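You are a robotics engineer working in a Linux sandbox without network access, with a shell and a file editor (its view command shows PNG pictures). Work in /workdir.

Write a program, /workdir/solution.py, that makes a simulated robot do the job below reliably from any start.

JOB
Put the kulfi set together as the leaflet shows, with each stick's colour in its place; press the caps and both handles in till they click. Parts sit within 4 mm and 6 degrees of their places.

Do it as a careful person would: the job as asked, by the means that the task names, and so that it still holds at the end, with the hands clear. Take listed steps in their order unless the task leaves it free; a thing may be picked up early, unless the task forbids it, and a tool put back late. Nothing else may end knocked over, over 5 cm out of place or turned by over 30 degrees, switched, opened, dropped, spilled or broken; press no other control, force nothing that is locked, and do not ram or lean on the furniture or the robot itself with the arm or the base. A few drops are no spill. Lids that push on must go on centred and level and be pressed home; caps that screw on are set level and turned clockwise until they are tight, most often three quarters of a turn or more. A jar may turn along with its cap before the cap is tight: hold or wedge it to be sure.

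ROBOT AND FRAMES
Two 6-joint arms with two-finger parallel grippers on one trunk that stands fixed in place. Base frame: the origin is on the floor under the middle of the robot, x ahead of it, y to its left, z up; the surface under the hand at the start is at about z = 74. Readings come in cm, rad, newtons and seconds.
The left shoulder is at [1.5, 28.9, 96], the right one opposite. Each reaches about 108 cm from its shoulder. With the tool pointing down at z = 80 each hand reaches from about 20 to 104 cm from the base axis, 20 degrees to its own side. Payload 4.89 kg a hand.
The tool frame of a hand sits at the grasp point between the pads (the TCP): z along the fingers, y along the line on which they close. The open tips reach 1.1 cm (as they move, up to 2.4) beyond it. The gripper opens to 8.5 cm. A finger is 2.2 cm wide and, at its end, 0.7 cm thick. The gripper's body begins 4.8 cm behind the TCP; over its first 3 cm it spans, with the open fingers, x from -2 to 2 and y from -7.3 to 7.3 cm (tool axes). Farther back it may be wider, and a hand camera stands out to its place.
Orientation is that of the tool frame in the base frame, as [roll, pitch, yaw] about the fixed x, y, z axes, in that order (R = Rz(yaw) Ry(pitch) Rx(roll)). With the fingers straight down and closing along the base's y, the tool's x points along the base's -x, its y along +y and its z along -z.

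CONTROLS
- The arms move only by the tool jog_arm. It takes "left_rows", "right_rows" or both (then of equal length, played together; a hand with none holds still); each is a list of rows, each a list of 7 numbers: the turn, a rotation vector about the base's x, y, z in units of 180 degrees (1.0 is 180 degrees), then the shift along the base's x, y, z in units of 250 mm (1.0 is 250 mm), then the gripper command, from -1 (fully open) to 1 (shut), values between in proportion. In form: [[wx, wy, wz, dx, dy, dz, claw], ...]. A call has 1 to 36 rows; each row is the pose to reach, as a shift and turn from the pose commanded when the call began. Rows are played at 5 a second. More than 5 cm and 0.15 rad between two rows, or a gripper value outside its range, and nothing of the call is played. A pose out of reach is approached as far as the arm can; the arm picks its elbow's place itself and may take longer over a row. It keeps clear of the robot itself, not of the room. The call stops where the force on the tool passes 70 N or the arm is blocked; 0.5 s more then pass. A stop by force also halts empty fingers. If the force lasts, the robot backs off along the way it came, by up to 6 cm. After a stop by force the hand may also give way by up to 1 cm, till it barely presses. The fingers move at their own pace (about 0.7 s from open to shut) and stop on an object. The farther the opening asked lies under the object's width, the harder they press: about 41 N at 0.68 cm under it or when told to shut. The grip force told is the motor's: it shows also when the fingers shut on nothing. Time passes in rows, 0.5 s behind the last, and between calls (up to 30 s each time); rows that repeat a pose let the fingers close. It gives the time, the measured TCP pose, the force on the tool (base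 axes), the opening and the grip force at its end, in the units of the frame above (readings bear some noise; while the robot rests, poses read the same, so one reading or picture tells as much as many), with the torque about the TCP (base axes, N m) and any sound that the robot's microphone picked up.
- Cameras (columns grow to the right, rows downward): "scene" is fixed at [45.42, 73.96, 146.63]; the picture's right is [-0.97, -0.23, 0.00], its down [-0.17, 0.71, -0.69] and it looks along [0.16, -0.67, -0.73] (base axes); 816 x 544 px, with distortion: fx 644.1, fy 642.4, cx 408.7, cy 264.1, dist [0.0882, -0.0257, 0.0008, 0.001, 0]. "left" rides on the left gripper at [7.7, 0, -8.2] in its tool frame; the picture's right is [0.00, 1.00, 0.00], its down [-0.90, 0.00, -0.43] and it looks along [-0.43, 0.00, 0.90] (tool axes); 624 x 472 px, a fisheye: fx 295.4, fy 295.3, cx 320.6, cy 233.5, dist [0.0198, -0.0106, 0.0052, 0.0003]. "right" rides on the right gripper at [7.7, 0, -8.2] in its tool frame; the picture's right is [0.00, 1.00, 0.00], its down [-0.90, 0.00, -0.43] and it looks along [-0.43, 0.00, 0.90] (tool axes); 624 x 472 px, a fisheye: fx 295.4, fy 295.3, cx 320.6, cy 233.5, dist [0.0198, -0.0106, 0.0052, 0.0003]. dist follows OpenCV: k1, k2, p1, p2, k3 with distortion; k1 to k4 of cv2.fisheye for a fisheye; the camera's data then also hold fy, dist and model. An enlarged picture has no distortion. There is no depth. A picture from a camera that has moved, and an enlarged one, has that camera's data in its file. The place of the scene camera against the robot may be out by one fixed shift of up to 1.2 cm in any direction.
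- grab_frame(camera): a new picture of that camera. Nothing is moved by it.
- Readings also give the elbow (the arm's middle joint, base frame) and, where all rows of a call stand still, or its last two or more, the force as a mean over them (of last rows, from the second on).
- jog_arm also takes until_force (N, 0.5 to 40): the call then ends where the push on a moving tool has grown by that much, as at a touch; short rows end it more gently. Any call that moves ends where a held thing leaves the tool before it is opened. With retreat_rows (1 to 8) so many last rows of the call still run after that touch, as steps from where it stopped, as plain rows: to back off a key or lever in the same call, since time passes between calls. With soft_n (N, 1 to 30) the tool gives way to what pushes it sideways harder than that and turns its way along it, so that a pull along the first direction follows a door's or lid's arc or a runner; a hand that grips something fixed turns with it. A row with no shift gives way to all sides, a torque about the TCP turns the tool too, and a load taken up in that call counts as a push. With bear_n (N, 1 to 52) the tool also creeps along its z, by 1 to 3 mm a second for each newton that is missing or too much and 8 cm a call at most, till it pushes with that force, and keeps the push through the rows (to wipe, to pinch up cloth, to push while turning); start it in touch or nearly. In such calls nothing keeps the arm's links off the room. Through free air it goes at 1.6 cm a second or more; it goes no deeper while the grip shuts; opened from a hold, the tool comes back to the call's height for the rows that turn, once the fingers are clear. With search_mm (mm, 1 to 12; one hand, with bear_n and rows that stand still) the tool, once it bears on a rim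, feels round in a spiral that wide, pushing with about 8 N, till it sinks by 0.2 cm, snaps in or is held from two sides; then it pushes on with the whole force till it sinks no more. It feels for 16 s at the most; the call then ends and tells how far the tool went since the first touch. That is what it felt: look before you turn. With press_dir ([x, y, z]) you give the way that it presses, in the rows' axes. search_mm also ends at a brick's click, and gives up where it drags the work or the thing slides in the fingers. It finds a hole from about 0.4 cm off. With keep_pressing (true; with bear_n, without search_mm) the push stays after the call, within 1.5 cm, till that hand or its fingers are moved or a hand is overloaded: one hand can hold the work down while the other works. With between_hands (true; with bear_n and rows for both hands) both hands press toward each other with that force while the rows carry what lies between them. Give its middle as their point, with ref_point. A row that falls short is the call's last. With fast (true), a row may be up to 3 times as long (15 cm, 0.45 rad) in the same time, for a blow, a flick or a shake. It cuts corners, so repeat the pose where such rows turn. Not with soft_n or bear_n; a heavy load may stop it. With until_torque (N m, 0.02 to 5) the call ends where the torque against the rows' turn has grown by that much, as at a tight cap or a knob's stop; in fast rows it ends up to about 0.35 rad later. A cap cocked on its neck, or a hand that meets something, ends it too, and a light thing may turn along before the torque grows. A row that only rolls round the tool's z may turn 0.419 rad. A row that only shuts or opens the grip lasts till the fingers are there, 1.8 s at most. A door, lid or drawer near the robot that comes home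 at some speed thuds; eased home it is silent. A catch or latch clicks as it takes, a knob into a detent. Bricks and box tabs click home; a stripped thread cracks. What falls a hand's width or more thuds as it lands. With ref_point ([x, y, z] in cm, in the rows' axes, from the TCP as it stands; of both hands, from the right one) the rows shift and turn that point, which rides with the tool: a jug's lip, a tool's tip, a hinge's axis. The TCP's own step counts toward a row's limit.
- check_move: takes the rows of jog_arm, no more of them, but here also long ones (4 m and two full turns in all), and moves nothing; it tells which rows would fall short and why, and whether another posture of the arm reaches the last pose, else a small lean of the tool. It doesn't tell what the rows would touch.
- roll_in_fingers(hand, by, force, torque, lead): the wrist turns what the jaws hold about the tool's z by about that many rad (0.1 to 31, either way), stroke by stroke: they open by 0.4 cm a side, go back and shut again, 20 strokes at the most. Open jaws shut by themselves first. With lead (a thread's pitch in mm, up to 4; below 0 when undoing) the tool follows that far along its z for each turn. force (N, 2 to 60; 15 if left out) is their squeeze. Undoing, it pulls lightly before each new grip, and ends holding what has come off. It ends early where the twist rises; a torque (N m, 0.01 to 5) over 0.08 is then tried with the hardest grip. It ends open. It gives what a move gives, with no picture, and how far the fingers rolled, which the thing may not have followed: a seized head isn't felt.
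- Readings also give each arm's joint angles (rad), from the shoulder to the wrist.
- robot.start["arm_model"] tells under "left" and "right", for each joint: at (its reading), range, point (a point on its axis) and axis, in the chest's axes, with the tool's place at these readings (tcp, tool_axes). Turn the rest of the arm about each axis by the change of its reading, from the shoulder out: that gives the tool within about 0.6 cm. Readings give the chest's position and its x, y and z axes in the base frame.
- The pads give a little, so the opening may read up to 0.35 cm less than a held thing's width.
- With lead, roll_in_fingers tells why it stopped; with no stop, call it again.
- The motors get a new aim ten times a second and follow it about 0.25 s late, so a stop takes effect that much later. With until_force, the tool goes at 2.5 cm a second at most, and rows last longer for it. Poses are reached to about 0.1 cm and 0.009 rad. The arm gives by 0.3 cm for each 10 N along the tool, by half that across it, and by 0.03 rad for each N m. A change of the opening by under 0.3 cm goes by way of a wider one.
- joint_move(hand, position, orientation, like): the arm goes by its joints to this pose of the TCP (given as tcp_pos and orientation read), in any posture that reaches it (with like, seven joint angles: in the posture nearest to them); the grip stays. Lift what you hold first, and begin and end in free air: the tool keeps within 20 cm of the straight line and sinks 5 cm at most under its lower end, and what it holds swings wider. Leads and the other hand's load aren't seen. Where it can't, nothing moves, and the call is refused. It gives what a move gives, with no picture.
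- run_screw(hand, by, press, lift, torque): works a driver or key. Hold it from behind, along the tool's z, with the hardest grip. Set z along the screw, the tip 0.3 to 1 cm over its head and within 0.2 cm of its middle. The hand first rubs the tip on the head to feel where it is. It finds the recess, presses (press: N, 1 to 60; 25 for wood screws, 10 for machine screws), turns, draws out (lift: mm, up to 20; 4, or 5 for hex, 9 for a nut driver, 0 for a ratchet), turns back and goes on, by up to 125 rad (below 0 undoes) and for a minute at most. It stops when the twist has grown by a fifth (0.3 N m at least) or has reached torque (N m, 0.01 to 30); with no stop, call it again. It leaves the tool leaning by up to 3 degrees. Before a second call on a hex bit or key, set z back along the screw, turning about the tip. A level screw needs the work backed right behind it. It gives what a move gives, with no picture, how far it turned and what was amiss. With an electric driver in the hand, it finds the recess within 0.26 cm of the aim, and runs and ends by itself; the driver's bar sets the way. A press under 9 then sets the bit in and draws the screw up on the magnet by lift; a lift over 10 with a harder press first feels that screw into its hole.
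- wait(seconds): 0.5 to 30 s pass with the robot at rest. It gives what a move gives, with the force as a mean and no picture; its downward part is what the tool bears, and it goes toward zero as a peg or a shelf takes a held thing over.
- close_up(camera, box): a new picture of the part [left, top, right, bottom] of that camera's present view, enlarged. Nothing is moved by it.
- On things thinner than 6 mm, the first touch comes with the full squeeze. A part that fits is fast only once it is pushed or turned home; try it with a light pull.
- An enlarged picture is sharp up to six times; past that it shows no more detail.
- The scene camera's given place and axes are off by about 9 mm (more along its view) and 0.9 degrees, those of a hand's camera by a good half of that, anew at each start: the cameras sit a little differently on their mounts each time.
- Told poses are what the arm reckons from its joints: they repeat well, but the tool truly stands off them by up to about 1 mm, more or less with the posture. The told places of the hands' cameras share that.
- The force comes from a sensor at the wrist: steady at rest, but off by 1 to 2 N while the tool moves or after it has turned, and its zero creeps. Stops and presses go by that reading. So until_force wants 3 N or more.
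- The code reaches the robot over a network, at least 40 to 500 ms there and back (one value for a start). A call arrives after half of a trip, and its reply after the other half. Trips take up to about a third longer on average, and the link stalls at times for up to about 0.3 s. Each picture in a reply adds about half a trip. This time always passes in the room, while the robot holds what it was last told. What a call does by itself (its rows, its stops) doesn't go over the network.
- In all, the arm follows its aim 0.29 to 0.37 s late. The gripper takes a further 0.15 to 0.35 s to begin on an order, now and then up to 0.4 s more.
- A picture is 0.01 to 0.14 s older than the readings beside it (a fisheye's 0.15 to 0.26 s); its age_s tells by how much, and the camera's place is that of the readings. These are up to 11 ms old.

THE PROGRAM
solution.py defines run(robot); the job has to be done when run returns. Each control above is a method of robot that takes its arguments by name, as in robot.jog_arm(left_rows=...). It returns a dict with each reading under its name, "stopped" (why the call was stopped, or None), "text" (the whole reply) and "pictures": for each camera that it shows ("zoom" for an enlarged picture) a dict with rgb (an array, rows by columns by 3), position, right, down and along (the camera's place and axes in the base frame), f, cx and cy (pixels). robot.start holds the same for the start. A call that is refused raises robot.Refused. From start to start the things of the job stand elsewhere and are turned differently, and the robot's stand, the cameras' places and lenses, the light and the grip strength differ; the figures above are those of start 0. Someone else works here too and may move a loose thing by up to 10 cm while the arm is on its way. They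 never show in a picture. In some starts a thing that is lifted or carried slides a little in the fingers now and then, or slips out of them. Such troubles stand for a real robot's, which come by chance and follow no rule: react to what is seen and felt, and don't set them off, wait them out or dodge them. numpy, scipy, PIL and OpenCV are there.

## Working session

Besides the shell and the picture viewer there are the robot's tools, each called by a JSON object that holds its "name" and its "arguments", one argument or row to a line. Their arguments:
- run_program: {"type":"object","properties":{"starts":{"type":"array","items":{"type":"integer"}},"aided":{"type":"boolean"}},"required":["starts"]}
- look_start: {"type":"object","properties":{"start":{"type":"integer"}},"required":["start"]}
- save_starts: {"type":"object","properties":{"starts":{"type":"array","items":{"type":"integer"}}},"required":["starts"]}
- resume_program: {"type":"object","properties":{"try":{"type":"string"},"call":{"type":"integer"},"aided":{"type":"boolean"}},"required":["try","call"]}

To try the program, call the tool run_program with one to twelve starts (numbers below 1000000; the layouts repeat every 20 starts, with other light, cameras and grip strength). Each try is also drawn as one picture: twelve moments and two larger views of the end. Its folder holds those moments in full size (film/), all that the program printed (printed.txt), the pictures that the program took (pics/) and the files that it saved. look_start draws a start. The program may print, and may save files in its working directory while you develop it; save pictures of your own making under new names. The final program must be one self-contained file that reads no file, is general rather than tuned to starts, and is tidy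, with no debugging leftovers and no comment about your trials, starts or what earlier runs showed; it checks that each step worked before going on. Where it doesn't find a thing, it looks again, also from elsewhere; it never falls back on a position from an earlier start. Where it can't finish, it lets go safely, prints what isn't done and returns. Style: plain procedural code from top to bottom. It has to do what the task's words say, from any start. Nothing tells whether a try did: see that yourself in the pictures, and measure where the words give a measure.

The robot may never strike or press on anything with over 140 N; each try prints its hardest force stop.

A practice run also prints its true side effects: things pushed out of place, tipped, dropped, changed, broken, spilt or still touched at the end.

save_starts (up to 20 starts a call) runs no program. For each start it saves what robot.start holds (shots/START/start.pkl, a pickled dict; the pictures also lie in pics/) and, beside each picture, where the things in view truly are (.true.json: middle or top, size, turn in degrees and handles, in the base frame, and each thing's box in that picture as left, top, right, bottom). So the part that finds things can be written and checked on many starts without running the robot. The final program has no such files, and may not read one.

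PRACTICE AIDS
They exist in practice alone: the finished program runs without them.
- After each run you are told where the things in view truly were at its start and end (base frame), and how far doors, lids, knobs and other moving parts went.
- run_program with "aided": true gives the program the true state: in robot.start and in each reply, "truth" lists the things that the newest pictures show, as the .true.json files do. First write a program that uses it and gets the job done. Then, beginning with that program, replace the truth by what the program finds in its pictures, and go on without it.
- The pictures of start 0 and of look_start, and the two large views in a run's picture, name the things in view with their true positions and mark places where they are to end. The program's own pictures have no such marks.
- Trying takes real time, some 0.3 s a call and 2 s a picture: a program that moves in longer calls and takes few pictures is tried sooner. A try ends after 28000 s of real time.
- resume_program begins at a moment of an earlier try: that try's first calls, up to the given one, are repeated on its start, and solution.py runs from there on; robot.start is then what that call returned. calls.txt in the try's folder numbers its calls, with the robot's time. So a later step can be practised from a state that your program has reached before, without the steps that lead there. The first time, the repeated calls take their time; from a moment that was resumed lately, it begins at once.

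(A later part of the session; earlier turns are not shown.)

```bash
cd /workdir && cat src/e_pick.py src/f_place.py src/z_run.py
```

```text
# ---------------------------------------------------------------- taking hold
# A load is a dict of its kind, its pose in the tool's frame (hold) and the opening at which it is held.

# Where the pads meet a part (height in its frame), how far beyond the TCP, the opening before and the part's width.
# A mould is picked up by its tip and passed on to be held by its rim.
GRIPS = {"tip": (2.2, 1.0, 5.0, 2.95), "mould": (8.2, 0.5, 6.0, 4.0), "cap": (0.6, 1.85, 6.5, 4.8),
         "stick": (9.1, 1.0, 3.0, 1.33), "handle": (HANDLE_HEIGHT, 1.0, 3.5, 1.37)}


def grip_of(hand, kind):
    return GRIPS["tip" if (hand, kind) == ("left", "mould") else kind]


def slants(kind):
    """The ways (lean, roll) in which the tool may stand slanted on a part."""
    rolls = (0.0, 0.15, -0.15, 0.3, -0.3, 0.45, -0.45) if kind == "handle" else (0.0,)
    return [(lean, roll) for lean in (0.0, 0.15, 0.3, 0.45, 0.6) for roll in rolls if np.hypot(lean, roll) < 0.61]


def nearby(cloud, point):
    return cloud[np.hypot(*(cloud - point)[:, :2].T) < 28]


def pose_cost(hand, tool, above, width, cloud):
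    """How awkward a tool pose is, reached from the pose above: near other things, far rolled or slanted."""
    if not in_reach(hand, tool) or not in_reach(hand, above):
        return np.inf
    tilt, yaw = swing_and_yaw(tool[1])
    room = clearance(tool, width, cloud)
    return 3 * max(0, 1.0 - room) + 25 * max(0, 0.25 - room) + 0.3 * abs(yaw - bearing(tool[0] - shoulder(hand))) \
        + 2.5 * np.linalg.norm(tilt)


def yaws_for(hand, kind, where):
    if kind == "handle":
        return [yaw for yaw in bearing(where[1][:, 0]) + np.pi * np.arange(-2, 3) if abs(yaw) < 3.1]
    return [yaw for yaw in bearing(where[0] - shoulder(hand)) + 0.13 * np.arange(-19, 20) if abs(yaw) < 3.0]


def hover_over(hand, tool):
    """The pose on the tool's own axis from which the camera looks at what it is about to grip."""
    return backed(tool, max(8.0, (safe_height(hand, tool[1]) - tool[0][2]) / -tool[1][2, 2]))


def grasp_pose(hand, kind, where, axes):
    height, depth = grip_of(hand, kind)[:2]
    raised = 1.1 * abs(axes[2, 0]) if kind == "cap" else 0.0
    return where[0] + where[1][:, 2] * height - axes[:, 2] * depth + UP * raised, axes


def choose_grasp(hand, thing, slant_costs):
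    """The cost of the handiest grasp of the thing, counting what its slant costs later, and the tool's axes for it."""
    kind, where = thing["kind"], thing["where"]
    cloud = nearby(obstacles(without=thing), where[0])
    best = np.inf, None
    for slant, later in sorted(slant_costs.items(), key=lambda item: item[1]):
        if later + 2.5 * np.hypot(*slant) < best[0]:
            for yaw in yaws_for(hand, kind, where):
                tool = grasp_pose(hand, kind, where, down(yaw, *slant))
                cost = later + pose_cost(hand, tool, hover_over(hand, tool), grip_of(hand, kind)[2], cloud)
                if cost < best[0] and in_reach(hand, (at_height(tool[0], tool[0][2] + 16), tool[1])):
                    best = cost, tool[1]
    return best


def squared(kind, hold):
    """The hold with the part's x axis, which its symmetry leaves free, nearest to the tool's -x."""
    x = -X if kind != "handle" else -hold[1][:, 0] * np.sign(hold[1][0, 0])
    return hold[0], frame(hold[1][:, 2], x)


def take(hand, kind, where, width):
    """Shuts the fingers on a part of this width; returns whether it is held."""
    grip(hand, max(0.0, width - 1.1))
    if abs(opening(hand) - width) > 0.45:
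        return False
    place, axes = compose(inverse(pose(hand)), where)
    S["load"][hand] = {"kind": kind, "hold": squared(kind, (place * [1, 0, 1], axes)), "width": opening(hand)}
    return True


def holding(hand):
    """Whether the hand still has its load; one that has gone is struck off."""
    load = S["load"][hand]
    if load is not None and opening(hand) < load["width"] - 0.7:
        S["load"][hand] = None
    return S["load"][hand] is not None


def let_go(hand, spare=1.0):
    grip(hand, min(FULL_OPENING, opening(hand) + spare))
    S["load"][hand] = None


def look_again(hand, thing):
    """The thing as it is seen from close by, where it was or near there; None if it has gone."""
    kind, place = thing["kind"], thing["where"][0]
    middle = place + thing["where"][1][:, 2] * grip_of(hand, kind)[0]
    forget(thing)
    for half in (2.5, 12.0):
        picture = close_view(hand, middle, 6.0) if half < 5 else wide_view(hand)
        found = [new for new in find_things(picture, kind, place, half) if new.get("colour") == thing.get("colour")
                 and all(gap(old["where"][0], new["where"][0]) > 2 for old in S["things"] if old["kind"] == kind)]
        if found:
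            new = min(found, key=lambda new: gap(new["where"][0], place))
            remember([new], picture)
            return new
    return None


def pick_up(hand, thing, slant_costs):
    """Takes a part from where it stands and lifts it; returns whether it is held."""
    kind = thing["kind"]
    _, _, before, width = grip_of(hand, kind)
    for _ in range(4):
        axes = choose_grasp(hand, thing, slant_costs)[1]
        if axes is None:
            break
        S["width"][hand] = before
        travel(**{hand: hover_over(hand, grasp_pose(hand, kind, thing["where"], axes))})
        expected, thing = thing, look_again(hand, thing)
        if thing is None:
            return False
        if gap(thing["where"][0], expected["where"][0]) > 1.0:
            continue
        if kind == "handle":
            axes = rot(UP * wrap(bearing(thing["where"][1][:, 0]) - bearing(expected["where"][1][:, 0]), np.pi)) @ axes
        tool = grasp_pose(hand, kind, thing["where"], axes)
        go(hand, hover_over(hand, tool), backed(tool, 6.0), step=2.5)
        blocked = go(hand, tool, step=0.5, until_force=6) and np.linalg.norm(pose(hand)[0] - tool[0]) > 0.3
        if not blocked and take(hand, kind, thing["where"], width):
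            forget(thing)
            go(hand, shifted(tool, UP * 4.5), step=1.5)
            return holding(hand)
        grip(hand, before)
        go(hand, hover_over(hand, tool), step=2.5)
    forget(thing)
    return False


def fetch(hand, kind, colour, slant_costs):
    """Gets a part of this kind into the hand, looking the table over again if none is known."""
    for round_number in range(1, 5):
        for _ in range(6):
            things = [thing for thing in S["things"] if thing["kind"] == kind and thing.get("colour") == colour]
            if not things:
                break
            if pick_up(hand, min(things, key=lambda thing: choose_grasp(hand, thing, slant_costs)[0]), slant_costs):
                return True
        make_room(hand)
        S["width"][hand] = FULL_OPENING
        survey(hand, round_number)
    return False


def view_load(hand):
    """An enlarged picture of the load and of what lies just beyond it."""
    load = S["load"][hand]
    where = compose(pose(hand), load["hold"])
    height, radius = {"mould": (6.0, 6.0), "cap": (0.0, 5.5), "stick": (6.0, 6.0), "handle": (8.0, 8.0)}[load["kind"]]
    return close_view(hand, where[0] + where[1][:, 2] * height, radius)


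def measure_hold(hand, picture):
    """Measures how the load sits in the fingers, where it may have slid; returns the share of it that agrees."""
    load, tool = S["load"][hand], pose(hand)
    kind, where = load["kind"], compose(tool, load["hold"])
    pivot = grip_of(hand, kind)[0]
    turn = {"mould": (0.03, 0.05, 0), "cap": (0.02, 0.04, 0), "stick": (0.01, 0.04, 0), "handle": (0.06, 0.02, 0)}[kind]
    across = 0.05
    if picture["hand"] != hand:
        across, turn = 0.2, (0.05, 0.05, 0)
    best = fit_part(picture, kind, where, (0.2, across, 0.1), turn, (0.4, 0.25, 0.15, 0.1), pivot=pivot)
    if best[1] < 0.88:
        rolls = np.arange(-0.12, 0.121, 0.02) if kind == "handle" else (0.0,)
        turns = np.arange(-0.12, 0.121, 0.06) if kind == "handle" else np.arange(-0.3, 0.301, 0.03)
        poses = [turned(where, tool[1][:, 1] @ where[1] * angle + X * roll, pivot) for angle in turns for roll in rolls]
        step = 0.16 if kind == "handle" else 0.09
        shifts = grid(tool[1][:, 0], np.arange(-1.5, 1.51, step), tool[1][:, 2], np.arange(-3, 3.01, step))
        bar = best[1] + 0.04
        for start in search_part(picture, kind, poses, shifts, 5):
            other = fit_part(picture, kind, start, (0.4, across, 0.4), turn, (0.2, 0.15, 0.1, 0.06, 0.06), pivot=pivot)
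            if other[1] > bar:
                best, bar = other, other[1]
    if best[1] > 0.4:
        load["hold"] = squared(kind, compose(inverse(tool), best[0]))
    return best[1]


def hand_over(lean):
    """Passes a mould from the left hand, which has its tip, to the right, which takes it by the rim with this lean."""
    way = heading(-0.96)
    middle = np.array([np.clip(S["stand"][0], 50, 60), 0.0, S["table"] + 28])
    giver = middle - 4 * way, frame(way, np.cross(way, UP))

    def taker(where):
        return grasp_pose("right", "mould", where, frame(where[1][:, 2], -UP) @ down(0.0, lean))

    standby = backed(taker((middle - 5.2 * way, frame(way, UP))), 11.5)
    S["width"]["right"] = GRIPS["mould"][2]
    travel(right=(standby[0], down(-0.5)))
    travel(left=giver, right=standby)
    for _ in range(3):
        if not holding("left"):
            break
        measure_hold("left", close_view("right", middle + 2 * way, 6.5))
        where = compose(pose("left"), S["load"]["left"]["hold"])
        tool = taker(where)
        go("right", backed(tool, 4.5), step=2.5)
        blocked = go("right", tool, step=0.5, until_force=5) and np.linalg.norm(pose("right")[0] - tool[0]) > 0.4
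        if not blocked and take("right", "mould", where, GRIPS["mould"][3]):
            let_go("left", 2.5)
            break
        grip("right", GRIPS["mould"][2])
        go("right", standby)
    go("left", backed(giver, 11.0))
    move({"left": [rest_pose("left")], "right": [(pose("right")[0], down(-0.3, lean))]})
    return holding("right")


# ---------------------------------------------------------------- putting parts in their places

# How far above its seat a part first meets the set, and by how much it may end above the seat.
ENTRY = {"mould": PLATE_Z - SEAT_Z, "cap": RIM_Z - CAP_Z, "stick": STICK_SHAFT, "handle": SOCKET_Z - SEAT_Z}
SLACK = {"mould": 0.3, "cap": 0.15, "stick": 0.35, "handle": 0.15}


def tool_for(hand, place, yaw):
    """The tool pose that has the load upright at this place."""
    return compose((place, rot(UP * yaw)), inverse(S["load"][hand]["hold"]))


def choose_yaw(hand, kind, index, hold):
    """The cost of putting in a part that is held this way, and the best turn about its axis for that."""
    where = seat(kind, index)
    cloud = nearby(obstacles(), where[0])
    rise = max(ENTRY[kind] + 3.5, tallest() + 1.5 - where[0][2])

    def cost(yaw):
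        tool = compose((where[0], rot(UP * yaw)), inverse(hold))
        return pose_cost(hand, tool, shifted(tool, UP * rise), GRIPS[kind][3] + 0.9, cloud)

    return min((cost(yaw), yaw) for yaw in yaws_for(hand, kind, where))


def slant_costs(kind, index):
    """For each slant of the right hand's grasp, what it costs to put the part in."""
    origin = np.zeros(3), np.eye(3)
    return {slant: choose_yaw("right", kind, index, inverse(grasp_pose("right", kind, origin, down(0.0, *slant))))[0]
            for slant in slants(kind)}


def track_stand(hand, picture):
    """Checks in a picture that the stand is where it was, and follows it if it isn't; returns whether it was."""
    stand, _, share = fit_stand(picture, S["stand"], (0.4, 0.25, 0.15, 0.1))
    if share > 0.45:
        S["stand"] = stand
        return True
    centre = on_stand(np.zeros(3), PLATE_Z)
    for lean in (0.0, 0.3):
        travel(**{hand: viewpoint(hand, centre + X * 6, 42, down(0.0, lean))})
        stand, _, share = search_stand(wide_view(hand), centre, 14, S["stand"][2] + np.arange(-0.8, 0.81, 0.04))
        if share > 0.45:
            S["stand"] = stand
            break
    return False


def fit_ring(picture, centre, rings, reaches, hidden, loose=0.0):
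    """The middle of level rings (height above centre, radius) in a picture, and the share of them that agrees."""
    outline = np.vstack([circle(UP * z, radius, int(20 + 14 * radius)) for z, radius in rings])
    x, share = fit_one(picture, lambda x: placed(outline, centre + x, np.eye(3)), np.zeros(3), reaches,
                       [0.3, 0.3, loose], lambda x, points: hidden(points))
    return centre + x, share


def find_seat(picture, kind, index, place):
    """The seat's place, measured on the very hole, rim, bore or socket that takes the part, and how well it shows."""
    def hidden(points):
        return hidden_by_load(picture, points, 0.08)

    if kind == "handle":
        sockets = [on_stand([SOCKET_X * (2 * index - 1), y, SOCKET_Z]) for y in (-SOCKET_Y, SOCKET_Y)]
        socket = min(sockets, key=lambda point: gap(point, picture["eye"]))
        centre = socket + place - seat(kind, index)[0]
        rings = [(0.0, SOCKET_RADIUS)]
    else:
        centre = at_height(place, S["table"] + {"mould": PLATE_Z, "cap": RIM_Z, "stick": BOSS_Z}[kind])
        rings = {"mould": [(0.0, HOLE_RADIUS)], "cap": [(0.0, MOULD_MOUTH_RADIUS)],
                 "stick": [(0.0, CAP_BOSS_RADIUS), (-0.2, 0.28), (CAP_FACE - CAP_HEIGHT, CAP_RADIUS)]}[kind]
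    found, share = fit_ring(picture, centre, rings, (0.35, 0.2, 0.1, 0.08), hidden)
    return place + (found - centre) * (share > 0.35), share


def load_height(hand, place):
    return compose(pose(hand), S["load"][hand]["hold"])[0][2] - place[2]


def insert(hand, place, yaw, feel):
    """Lowers the load into its seat; returns how far above the seat it ends and whether it clicked."""
    kind, clicks = S["load"][hand]["kind"], S["clicks"]

    def lower(height, step, force):
        return go(hand, tool_for(hand, place + UP * height, yaw), step=step, until_force=force)

    go(hand, tool_for(hand, place + UP * (ENTRY[kind] + 0.6), yaw), step=1.5)
    stopped = lower(max(0.0, ENTRY[kind] - 0.8), 0.15, 5)
    if stopped and feel and holding(hand) and load_height(hand, place) > ENTRY[kind] - 0.5:
        jog(**{hand + "_rows": [[0.0] * 6 + [claw(hand)]] * 3}, bear_n=8, search_mm=4, press_dir=[0, 0, -1])
        place = at_height(compose(pose(hand), S["load"][hand]["hold"])[0], place[2])
        stopped = load_height(hand, place) > ENTRY[kind] - 0.3
    if not stopped and ENTRY[kind] > 2:
        stopped = lower(0.8, 0.45, 7)
    if not stopped:
        lower(-0.5, 0.15, 5)
    for force in (8, 12):
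        if kind in ("cap", "handle") and S["clicks"] == clicks and holding(hand) and load_height(hand, place) < 0.55:
            lower(-0.7, 0.1, force)
    return load_height(hand, place), S["clicks"] > clicks


def put_in(hand, index):
    """Puts the load into its place on the stand and lets it go there; returns whether that worked."""
    kind = S["load"][hand]["kind"]
    for attempt in range(6):
        yaw = choose_yaw(hand, kind, index, S["load"][hand]["hold"])[1]
        place = seat(kind, index)[0]
        aside = heading(yaw) * 2.5 + UP * 5.0 if kind == "cap" else UP * 3.0
        travel(**{hand: tool_for(hand, place + UP * ENTRY[kind] + aside, yaw)})
        if not holding(hand):
            return False
        if not track_stand(hand, close_view(hand, place + UP * ENTRY[kind], 13.0)):
            continue
        if kind == "handle":
            yaw += wrap(bearing(seat(kind, index)[1][:, 0]) - yaw, np.pi)
        place = seat(kind, index)[0]
        for height in (None, 1.2)[:1 if kind in ("mould", "cap") else 2]:
            if height:
                go(hand, tool_for(hand, place + UP * (ENTRY[kind] + height), yaw), step=1.5)
            picture = view_load(hand)
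            measure_hold(hand, picture)
            place, _ = find_seat(picture, kind, index, place)
        if not holding(hand):
            return False
        height, clicked = insert(hand, place, yaw, attempt > 1)
        if not holding(hand):
            return False
        if clicked or (height < SLACK[kind] and kind in ("mould", "stick")):
            let_go(hand, 0.9)
            go(hand, backed(pose(hand), 8.0), step=2.5)
            return True
        go(hand, shifted(pose(hand), UP * (ENTRY[kind] + 1.5 - height)), step=1.0)
    return False


def check_seated(hand, kind, index):
    """Whether a picture shows the part upright in its place."""
    where = seat(kind, index)
    top = {"mould": MOULD_LENGTH, "cap": CAP_FACE, "stick": 8.0, "handle": HANDLE_HEIGHT}[kind]
    above = S["table"] + {"mould": PLATE_Z + 0.3, "cap": CAP_Z - 0.3, "stick": BOSS_Z, "handle": SOCKET_Z + 0.3}[kind]
    picture = close_view(hand, where[0] + UP * top, 6.0)
    seen, share = fit_part(picture, kind, where, (0.3, 0.3, 0.2), (0.02, 0.02, 0), (0.4, 0.25, 0.15, 0.1), above, top)
    return share, seen[0] + seen[1][:, 2] * top - where[0] - UP * top, seen[1][:, 2]


def fit_next(kind, index):
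    """Brings one part to its place on the stand; returns whether it is there."""
    colour = S["plan"][index] if kind == "stick" else None
    for _ in range(5):
        costs = slant_costs(kind, index)
        if kind == "mould":
            if not holding("left") and not fetch("left", kind, None, {(lean, 0.0): 0.0 for lean in (0.0, 0.15, 0.3)}):
                return False
            if not hand_over(min(costs, key=costs.get)[0]):
                continue
        elif not fetch("right", kind, colour, costs):
            return False
        if put_in("right", index):
            check_seated("right", kind, index)
            return True
        if holding("right"):
            return False
    return False


def assemble():
    """Does the leaflet's steps in their order. Returns what is not done, or None."""
    for kind in LAYERS:
        for index in sorted(range(len(HOLES)), key=lambda k: -gap(seat(kind, k)[0], shoulder("right"))):
            if not fit_next(kind, index):
                return f"the {kind} of hole {index + 1} and all later steps"
            S["filled"][index] += 1
    for end in (0, 1):
        if not fit_next("handle", end):
            return f"{2 - end} of the handles"
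        S["handles"].append(end)
    return None


def run(robot):
    begin(robot)
    try:
        failure = look_round() or assemble()
    except RuntimeError as error:
        failure = f"the rest of the set, as {error}"
    travel(left=rest_pose("left"), right=rest_pose("right"))
    print("Not done: " + failure if failure else "The kulfi set is put together.")
```

```bash
cd /workdir && cat src/b_stand.py src/c_find.py dev/hooks.py dev/off.py dev/ed.py build.sh tr.sh; ./build.sh && python3 -c "import solution"
```

```text
# ---------------------------------------------------------------- the stand
# S["stand"] is (x, y, yaw); S["filled"] counts the parts at each hole: 0 none, 1 mould, 2 cap, 3 stick.

def stand_frame(stand=None):
    x, y, yaw = S["stand"] if stand is None else stand
    return np.array([x, y, S["table"]]), rot(UP * yaw)


def on_stand(point, z=0.0, stand=None):
    origin, axes = stand_frame(stand)
    return origin + (np.asarray(point, float) + UP * z) @ axes.T


def stand_outline():
    parts = [rectangle(PLATE_HALF, PLATE_Z)]
    for hole, filled in zip(HOLES, S["filled"]):
        z, radius = ((PLATE_Z, HOLE_RADIUS), (RIM_Z, MOULD_MOUTH_RADIUS), (CAP_Z + CAP_FACE, CAP_RADIUS))[min(filled, 2)]
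        parts.append(circle(hole + UP * z, radius, 28))
    return np.vstack(parts)


def seat(kind, index, stand=None):
    """Where a part belongs on the stand: at a hole, or for a handle at an end."""
    axes = stand_frame(stand)[1]
    if kind == "handle":
        return on_stand(X * SOCKET_X * (2 * index - 1), SEAT_Z, stand), axes @ rot(UP * np.pi / 2)
    return on_stand(HOLES[index], {"mould": SEAT_Z, "cap": CAP_Z, "stick": BOSS_Z - STICK_SHAFT}[kind], stand), axes


def seated_parts(stand=None):
    parts = [(kind, seat(kind, index, stand)) for index, filled in enumerate(S["filled"]) for kind in LAYERS[:filled]]
    return parts + [("handle", seat("handle", end, stand)) for end in S["handles"]]


def hidden_by_load(picture, points, margin=0.25):
    load = S["load"][picture["hand"]]
    if load is None:
        return np.zeros(len(points), bool)
    return hidden_by_part(picture["eye"], points, load["kind"], compose(picture["tool"], load["hold"]), margin)


def hidden_by_set(eye, points, stand=None):
    hidden = np.zeros(len(points), bool)
    for kind, where in seated_parts(stand):
        hidden |= hidden_by_part(eye, points, kind, where, 0.0)
    return hidden


def fit_stand(picture, stand, reaches, loose=0.0):
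    """The stand's pose refined in one picture, with its height and the share of its outline that agrees."""
    outline = stand_outline()

    def outline_of(x):
        origin, axes = stand_frame(x[:3])
        return placed(outline, origin + UP * x[3], axes)

    def hidden(x, points):
        return hidden_by_set(picture["eye"], points, x[:3]) | hidden_by_load(picture, points)

    x, share = fit_one(picture, outline_of, [*stand, 0.0], reaches, [1.0, 1.0, 0.1, loose], hidden)
    return x[:3], x[3], share


def search_stand(picture, centre, half, yaws, loose=0.0):
    """The best place for the stand within the square round centre, as fit_stand() gives it."""
    score, yaw, places = match(picture, stand_outline(), at_height(centre, S["table"]), half, 0.3, yaws)
    fits = [fit_stand(picture, [*places[index][:2], yaw[index]], (0.5, 0.3, 0.2, 0.1), loose)
            for index in peaks(score, 0.6 * score.max(), 8, 3)]
    return max(fits, key=lambda item: item[2], default=(np.zeros(3), 0.0, 0.0))


def fit_mount(pictures, hand, stand):
    """How the camera sits on the hand, from pictures of the stand taken from several sides.

    Returns the camera's correction, the stand's pose, its rise over the assumed table and each picture's agreement.
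    """
    outline = stand_outline()
    marks = outline[::9, :3]
    spread = np.array([1.0] * 3 + [0.02] * 3 + [3.0, 3.0, 0.2, 1.0])
    targets = []
    for picture in pictures:
        seen, rise, _ = search_stand(picture, stand, 3.0, stand[2] + np.arange(-2, 3) * 0.03, 2.0)
        targets.append(project(picture, on_stand(marks, rise, seen)).ravel())

    def misses(x):
        return np.concatenate([project(mounted(picture, x[:6]), on_stand(marks, x[9], x[6:9])).ravel() - target
                               for picture, target in zip(pictures, targets)])

    start = np.array([*S["mount"][hand], *stand, 0.0])
    x = start.copy()
    for _ in range(4):
        miss = misses(x)
        slope = np.column_stack([(misses(x + 1e-3 * row) - miss) / 1e-3 for row in np.diag(spread)]) / 5
        x -= spread * np.linalg.solve(slope.T @ slope + np.eye(10), slope.T @ miss / 5 + (x - start) / spread)

    def scene(x, masks=False):
        origin, axes = stand_frame(x[6:9])
        views = [(mounted(picture, x[:6]), placed(outline, origin + UP * x[9], axes)) for picture in pictures]
        return [visible(picture, curve[:, :3]) for picture, curve in views] if masks else views

    x, shares = fit(scene, x, (0.25, 0.15, 0.1, 0.1), spread)
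    return x[:6], x[6:9], x[9], shares


def label_votes(picture):
    """Evidence from one picture that the label is on the stand's -y side (above 0) or on its +y side (below 0)."""
    origin, axes = stand_frame()
    eye = (picture["eye"] - origin) @ axes
    side = np.sign(eye[1])
    if abs(eye[1]) < BASE_HALF[1] + 0.12 * eye[2]:
        return 0.0
    patch = on_stand([(x, side * (BASE_HALF[1] - 0.1), z) for x in np.linspace(-2.6, 2.6, 27)
                      for z in np.linspace(0.6, 2.2, 9)])
    if visible(picture, patch).mean() < 0.7:
        return 0.0
    blue = coloured(colour_at(picture, patch), "blue").mean()
    return -side * float(np.interp(blue, [0.0, 0.04, 0.12], [-1.0, 0.0, 2.0]))


# ---------------------------------------------------------------- finding things
# A thing is a dict of its kind, its pose (where), how well it was seen (share) and, for a stick, its colour.

def in_tray(point, tray):
    return np.all(np.abs((point[:2] - tray[:2]) @ rot(UP * tray[2])[:2, :2]) < TRAY_HALF)


def floor_at(point):
    return S["table"] + TRAY_FLOOR * any(in_tray(point, tray) for tray in S["trays"].values())


def find_tray(picture, centre, half):
    outline = rectangle(np.array(TRAY_HALF) - 0.1, TRAY_RIM)
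    score, yaw, places = match(picture, outline, at_height(centre, S["table"]), half, 0.4, np.arange(-0.6, 0.61, 0.03))
    index = np.unravel_index(score.argmax(), score.shape)
    return np.array([*places[index][:2], yaw[index]]) if score[index] > 0.3 else None


def find_edge(picture, tray):
    """The y of the table's right edge: the strongest change of colour on a line that runs ahead beyond the tray."""
    ys = np.arange(tray[1] - TRAY_HALF[1] - 6, tray[1] - TRAY_HALF[1] - 32, -0.25)
    points = at_height(X * tray[0], S["table"]) + grid(Y, ys, X, np.arange(-10.0, 13.0))
    colours = sample(picture["tone"], project(picture, points)).reshape(len(ys), -1, 3)
    colours /= colours.mean(axis=2, keepdims=True)
    seen = visible(picture, points, 0.5).reshape(len(ys), -1)
    change = np.median(np.linalg.norm(colours[4:] - colours[:-4], axis=2) * (seen[4:] & seen[:-4]), axis=1)
    return ys[2 + np.argmax(change > 0.7 * change.max())]


def ring_places(picture, rings, centre, half, pitch, least, most):
    outline = np.vstack([circle(UP * z, radius, 32) for z, radius in rings])
    score, _, places = match(picture, outline, at_height(centre, S["table"] + TRAY_FLOOR), half, pitch)
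    return [at_height(places[index], floor_at(places[index])) for index in peaks(score, least, 1.5 / pitch, most)]


def find_moulds(picture, centre, half):
    """Moulds that stand on their rims."""
    found = []
    for place in ring_places(picture, [(MOULD_LENGTH, MOULD_TIP_RADIUS)], centre, half, 0.15, 0.5, 20):
        where = place + UP * MOULD_LENGTH, DOWN
        if looks_like_mould_end(picture, where):
            where, share = fit_part(picture, "mould", where, (0.3, 0.3, 0), (0, 0, 0), (0.2, 0.1))
            found.append({"kind": "mould", "where": where, "share": share})
    return [thing for thing in found if thing["share"] > 0.33]


def find_caps(picture, centre, half):
    """Caps that lie the right way up."""
    found = []
    for place in ring_places(picture, [(CAP_FACE, CAP_RADIUS)], centre, half, 0.25, 0.35, 20):
        where, share = fit_part(picture, "cap", (place, np.eye(3)), (0.4, 0.4, 0), (0, 0, 0), (0.3, 0.2, 0.1))
        if share > 0.35 and looks_like_cap(picture, where):
            found.append({"kind": "cap", "where": where, "share": share})
    return found


def find_sticks(picture, centre, half):
    """Sticks that stand in their holders."""
    found = []
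    for place in ring_places(picture, [(STICK_COLLAR, 1.1), (STICK_LENGTH, 0.5)], centre, half, 0.12, 0.35, 20):
        if stick_colour(picture, (place, np.eye(3))):
            where, share = fit_part(picture, "stick", (place, np.eye(3)), (0.3, 0.3, 0), (0.02, 0.02, 0), (0.2, 0.1),
                                    above=place[2] + 6.5, pivot=9.0)
            found.append({"kind": "stick", "where": where, "share": share, "colour": stick_colour(picture, where)})
    return [thing for thing in found if thing["share"] > 0.5 and thing["colour"]]


def blobs(picture, names, centre, half, pitch=0.15):
    """The patches of these colours on the level square round centre, each as an array of points."""
    points, pixels, seen = plan_view(picture, centre, half, pitch)
    image = cv2.remap(picture["rgb"], pixels, None, cv2.INTER_LINEAR)
    mask = seen & np.any([coloured(image, name) for name in names], axis=0)
    mask = cv2.morphologyEx(mask.astype(np.uint8), cv2.MORPH_CLOSE, np.ones((3, 3), np.uint8))
    count, labels, sizes, _ = cv2.connectedComponentsWithStats(mask)
    return [points[labels == k] for k in range(1, count) if sizes[k, cv2.CC_STAT_AREA] * pitch ** 2 > 1.5]


def long_axis(points):
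    """The middle, direction, length and width of a patch."""
    way = unit([*np.linalg.eigh(np.cov(points[:, :2].T))[1][:, 1], 0.0])
    along, across = points @ way, points @ np.cross(UP, way)
    return points.mean(axis=0), way, np.ptp(along), np.ptp(across)


def find_handles(picture, centre, half):
    """Handles that stand in their holders."""
    found = []
    for blob in blobs(picture, ["blue"], at_height(centre, S["table"] + TRAY_FLOOR + HANDLE_HEIGHT), half):
        middle, way, length, width = long_axis(blob)
        if 4.0 < length < 7.0 and 1.0 < width < 2.8:
            where = middle - UP * HANDLE_HEIGHT, frame(UP, way)
            where, share = fit_part(picture, "handle", where, (0.4, 0.3, 0), (0, 0, 0.05), (0.3, 0.15, 0.1),
                                    above=middle[2] - 1.0, pivot=HANDLE_HEIGHT)
            found.append({"kind": "handle", "where": where, "share": share})
    return [thing for thing in found if thing["share"] > 0.5]


def plan_dots(picture):
    """Round spots of the sticks' colours that lie in a pale ring: a list of (pixel, radius, colour)."""
    dots = []
    ring = circle(np.zeros(3), 1.0, 16)[:, :2]
    for name in COLOURS:
        mask = coloured(cv2.GaussianBlur(picture["rgb"], (0, 0), 0.7), name).astype(np.uint8)
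        for contour in cv2.findContours(mask, cv2.RETR_EXTERNAL, cv2.CHAIN_APPROX_NONE)[0]:
            pixel, radius = cv2.minEnclosingCircle(contour)
            if 2 < radius < 60 and cv2.contourArea(cv2.convexHull(contour)) > 1.4 * radius ** 2:
                _, saturation, value = hsv(sample(picture["rgb"], pixel + ring * (1.45 * radius + 1)))
                if np.quantile(saturation, 0.85) < 0.35 and np.quantile(value, 0.3) > 0.25:
                    dots.append((np.array(pixel), radius, name))
    return dots


def plan_pose(picture, pixels):
    """The pose of the colour plan whose six dots lie at these pixels, and by how much they miss it."""
    way = rays(picture, pixels)
    view = frame(way.mean(axis=0), picture["axes"][:, 0])
    flat = way @ view
    flat = flat[:, :2] / flat[:, 2:]
    _, turns, shifts, _ = cv2.solvePnPGeneric(HOLES * PLAN_SCALE, flat, np.eye(3), None, flags=cv2.SOLVEPNP_IPPE)
    poses = [(picture["eye"] + view @ shift.ravel(), view @ rot(turn.ravel())) for turn, shift in zip(turns, shifts)]
    where = min(poses, key=lambda item: abs(item[1][2, 0]) + max(0, -item[1][2, 2]) + max(0, item[1][0, 2]))
    dots = where[0] + HOLES * PLAN_SCALE @ where[1].T
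    return where, np.linalg.norm(np.cross(dots - picture["eye"], way), axis=1).max()


def find_plan(picture):
    """Reads the leaflet's view from above: the colour for each hole, and the pose of that drawing."""
    dots = plan_dots(picture)
    pixels = np.array([dot[0] for dot in dots])
    readings = []
    for a, (middle, radius, _) in enumerate(dots):
        near = [k for k, dot in enumerate(dots) if k != a and 2.5 < np.linalg.norm(dot[0] - middle) / radius < 12]
        for b, c in ((b, c) for b in near for c in near if b != c):
            right, back = pixels[b] - middle, pixels[c] - middle
            if right[0] * back[1] - right[1] * back[0] > -0.5 * np.linalg.norm(right) * np.linalg.norm(back):
                continue
            grid = middle + np.outer(np.sign(HOLES[:, 0]), right) + np.outer(HOLES[:, 1] > 0, back)
            misses = np.linalg.norm(grid[:, None] - pixels, axis=2)
            chosen = misses.argmin(axis=1)
            if misses.min(axis=1).max() > 0.2 * np.linalg.norm(right) or len(set(chosen)) < 6:
                continue
            where, miss = plan_pose(picture, pixels[chosen])
            bar = np.array([(x, y, 0.0) for x in np.linspace(-2, 2, 9) for y in np.linspace(-8.4, -6.2, 23)])
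            label = coloured(colour_at(picture, where[0] + bar * PLAN_SCALE @ where[1].T), "blue").mean()
            if miss < 0.25:
                readings.append((label + 0.01 * where[1][2, 1], [dots[k][2] for k in chosen], where))
    return max(readings, key=lambda item: item[0])[1:] if readings else None


import pickle as _pk, copy as _cp, time as _tm, traceback as _tb, inspect as _in
np.set_printoptions(precision=2, suppress=True, linewidth=170)
_LOG = []; _OUT = []; _CALLS = [0]
def _t(): return '[%.0f #%d]' % (S['reply']['time_s'], _CALLS[0])
def log(*a):
    _OUT.append(_t() + ' ' + ' '.join(map(str, a))); open('trace.txt', 'a').write(_OUT[-1] + '\n')
def _state(): return {k: _cp.deepcopy(v) for k, v in S.items() if k not in ('robot', 'reply', 'lens')}
_adopt = adopt
def adopt(picture, hand):
    p = _adopt(picture, hand)
    who = [f.function for f in _in.stack()[1:5]]
    _LOG.append(dict(pic={k: v for k, v in p.items() if k not in ('rgb', 'tone')}, S=_state(), who=who, time=S['reply']['time_s'], call=_CALLS[0],
                     reply={k: v for k, v in S['reply'].items() if k not in ('pictures', 'text', 'arm_model')}, sig=int(p['rgb'][::7, ::7].sum())))
    p['n'] = len(_LOG) - 1
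    return p
_jog = jog
def jog(**a):
    r = _jog(**a)
    extra = [l for l in r['text'].split('\n') if not l.startswith(('left_', 'right_', 'chest', 'time_s', 'left joints', 'right joints', 'truth'))]
    extra = [e for e in extra if not any(w in e for w in ('as much as was asked', 'so far'))]
    h = 'right' if 'right_rows' in a else 'left'
    if extra or r['stopped']: log('JOG', h, r[h + '_tcp_pos'], 'F', r[h + '_ft_force'], 'o', r[h + '_opening'], [e[:220] for e in extra])
    return r
def _short(v):
        if 'rgb' in v: return '<pic %s>' % v.get('n')
        return '{' + ' '.join(_short(x) for k, x in v.items() if k != 'merit') + '}'
    if isinstance(v, np.ndarray) and v.shape == (3, 3): return 'z%s' % np.round(v[:, 2], 3).tolist()
    if isinstance(v, np.ndarray): return str(np.round(v, 3 if abs(v).max() < 2 else 2).tolist()) if v.size < 11 else 'arr'
    if isinstance(v, (list, tuple)): return '(' + ' '.join(map(_short, v)) + ')'
    if isinstance(v, (float, np.floating)): return '%.2f' % v
    return str(v)
def _trace(name):
    f = globals()[name]
    def g(*a, **k):
        r = f(*a, **k)
        more = _short(S['load'][a[0]]) if name in ('measure_hold', 'take') else _short(S['stand']) if name == 'track_stand' else \
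            [(t['kind'][0] + t.get('colour', ' ')[0], *t['where'][0][:2].round(1).tolist()) for t in S['things']] if name == 'survey' else ''
        log(name, _short(a), '->', _short(r), more); return r
    globals()[name] = g
for _n in open_trace.split():
    if _n in globals(): _trace(_n)
class _Count:
    def __init__(self, robot): self._r = robot; self.start = robot.start; self.Refused = robot.Refused
    def __getattr__(self, name):
        f = getattr(self._r, name)
        def g(**k):
            _CALLS[0] += 1
            return f(**k)
        return g
_run = run
def run(robot):
    t0 = _tm.time(); c0 = _tm.process_time()
    try: _run(_Count(robot))
    except Exception: print('CRASH', _tb.format_exc()[-900:])
    _pk.dump(dict(log=_LOG, S=_state(), arm=robot.start.get('arm_model')), open('log.pkl', 'wb'))
    print('END sim %.0f real %.0f cpu %.0f pics %d' % (S['reply']['time_s'], _tm.time() - t0, _tm.process_time() - c0, len(_LOG)), S.get('filled'), S.get('handles'))
_path = path
def path(start, waypoints, step, turn):
    poses = _path(start, waypoints, step, turn)
    return poses
_rows = rows_from
def rows_from(hand, start, poses):
    worst = min(spare_reach(hand, q) for q in poses)
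    if worst < -0.7: log('REACH', hand, round(worst, 1), [q[0].round(1).tolist() for q in poses if spare_reach(hand, q) == worst][:1], [f.function for f in _in.stack()[3:6]])
    return _rows(hand, start, poses)
import sys,pickle,json,glob,time,os
import numpy as np, cv2
from PIL import Image
sys.path.insert(0,'/workdir/dev'); import mont
np.set_printoptions(precision=3,suppress=True,linewidth=160)
for f in sorted(glob.glob('/workdir/src/[a-y]_*.py')): exec(compile(open(f).read(),f,'exec'))
class FakeRobot: pass
def init(start):
    r=FakeRobot(); r.start=start
    S.clear(); S.update(robot=r,reply=start,mount={h:np.zeros(6) for h in OTHER},table=74.0,filled=[0]*6,load={h:None for h in OTHER},handles=[],trays={})
def shots(s):
    d=pickle.load(open(f'/workdir/shots/{s}/start.pkl','rb')); init(d)
    T={}
    for c in ['scene','left','right']:
        for t in json.load(open(f'/workdir/shots/{s}/pics/000_{c}.true.json'))['things']: T[(t['name'],tuple(t['centre']))]=t
    return d,list(T.values())
def draw(p,P,col=(0,255,0),img=None,r=1):
    im=(p['rgb'] if img is None else img).copy()
    if len(P):
        for u in project(p,np.array(P)[:,:3]):
            if np.all(abs(u)<5000): cv2.circle(im,(int(round(u[0])),int(round(u[1]))),r,col,-1)
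    return im
def show(ims,cols,scale=1.0,labels=None,out='/workdir/v/a.jpg'): mont.mont(ims,out,cols,scale,labels)
def load(run):
    d=glob.glob(f'/workdir/runs/{run}*')[0] if not run.startswith('/') else run
    D=pickle.load(open(d+'/log.pkl','rb')); files={}
    for f in sorted(glob.glob(d+'/pics/*.png')):
        files[int(np.array(Image.open(f).convert('RGB'))[::7,::7].sum())]=f
    for l in D['log']: l['file']=files.get(l['sig'])
    return D['log']
def pic(l):
    r=FakeRobot(); r.start=pickle.load(open('/workdir/shots/0/start.pkl','rb'))
    S.clear(); S.update(__import__('copy').deepcopy(l['S'])); S['robot']=r; S['reply']=r.start
    rgb=np.array(Image.open(l['file']).convert('RGB')); tone=np.sqrt(rgb.astype(np.float32)+8)*16
    return {**l['pic'],'rgb':rgb,'tone':cv2.GaussianBlur(tone,(0,0),0.8)}
def sub(p,old,new):
    p='/workdir/src/'+p; s=open(p).read(); assert old in s,(p,old[:70]); open(p,'w').write(s.replace(old,new))
def between(p,a,b,new):
    p='/workdir/src/'+p; s=open(p).read(); i=s.index(a); j=s.index(b,i) if b else len(s); open(p,'w').write(s[:i]+new+s[j:])
A,B,C,D,E,F='a_base.py','b_stand.py','c_find.py','d_survey.py','e_pick.py','f_place.py'
#!/bin/bash
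# build.sh [final | extra dev file]
cd /workdir
if [ "$1" = final ]; then cat src/[a-z]_*.py > solution.py; else
{ cat src/[a-z]_*.py; [ -n "$1" ] && cat "$1"; echo "open_trace='$(cat dev/trace_names.txt | tr '\n' ' ')'"; cat dev/hooks.py; } > solution.py; fi
python -m pyflakes solution.py 2>/dev/null | grep -v "redefinition" | head; python -c "import ast;ast.parse(open('/workdir/solution.py').read())"
#!/bin/bash
# tr.sh run from to [width]
awk -v a=$2 -v b=$3 '{t=substr($1,2)+0; if(t>=a&&t<=b) print}' /workdir/runs/$1/trace.txt | sed -e 's/, /,/g; s/right/R/g; s/left/L/g; s/z\[0.0,0.0,-\?1.0\]//g' | cut -c1-${4:-200}
```

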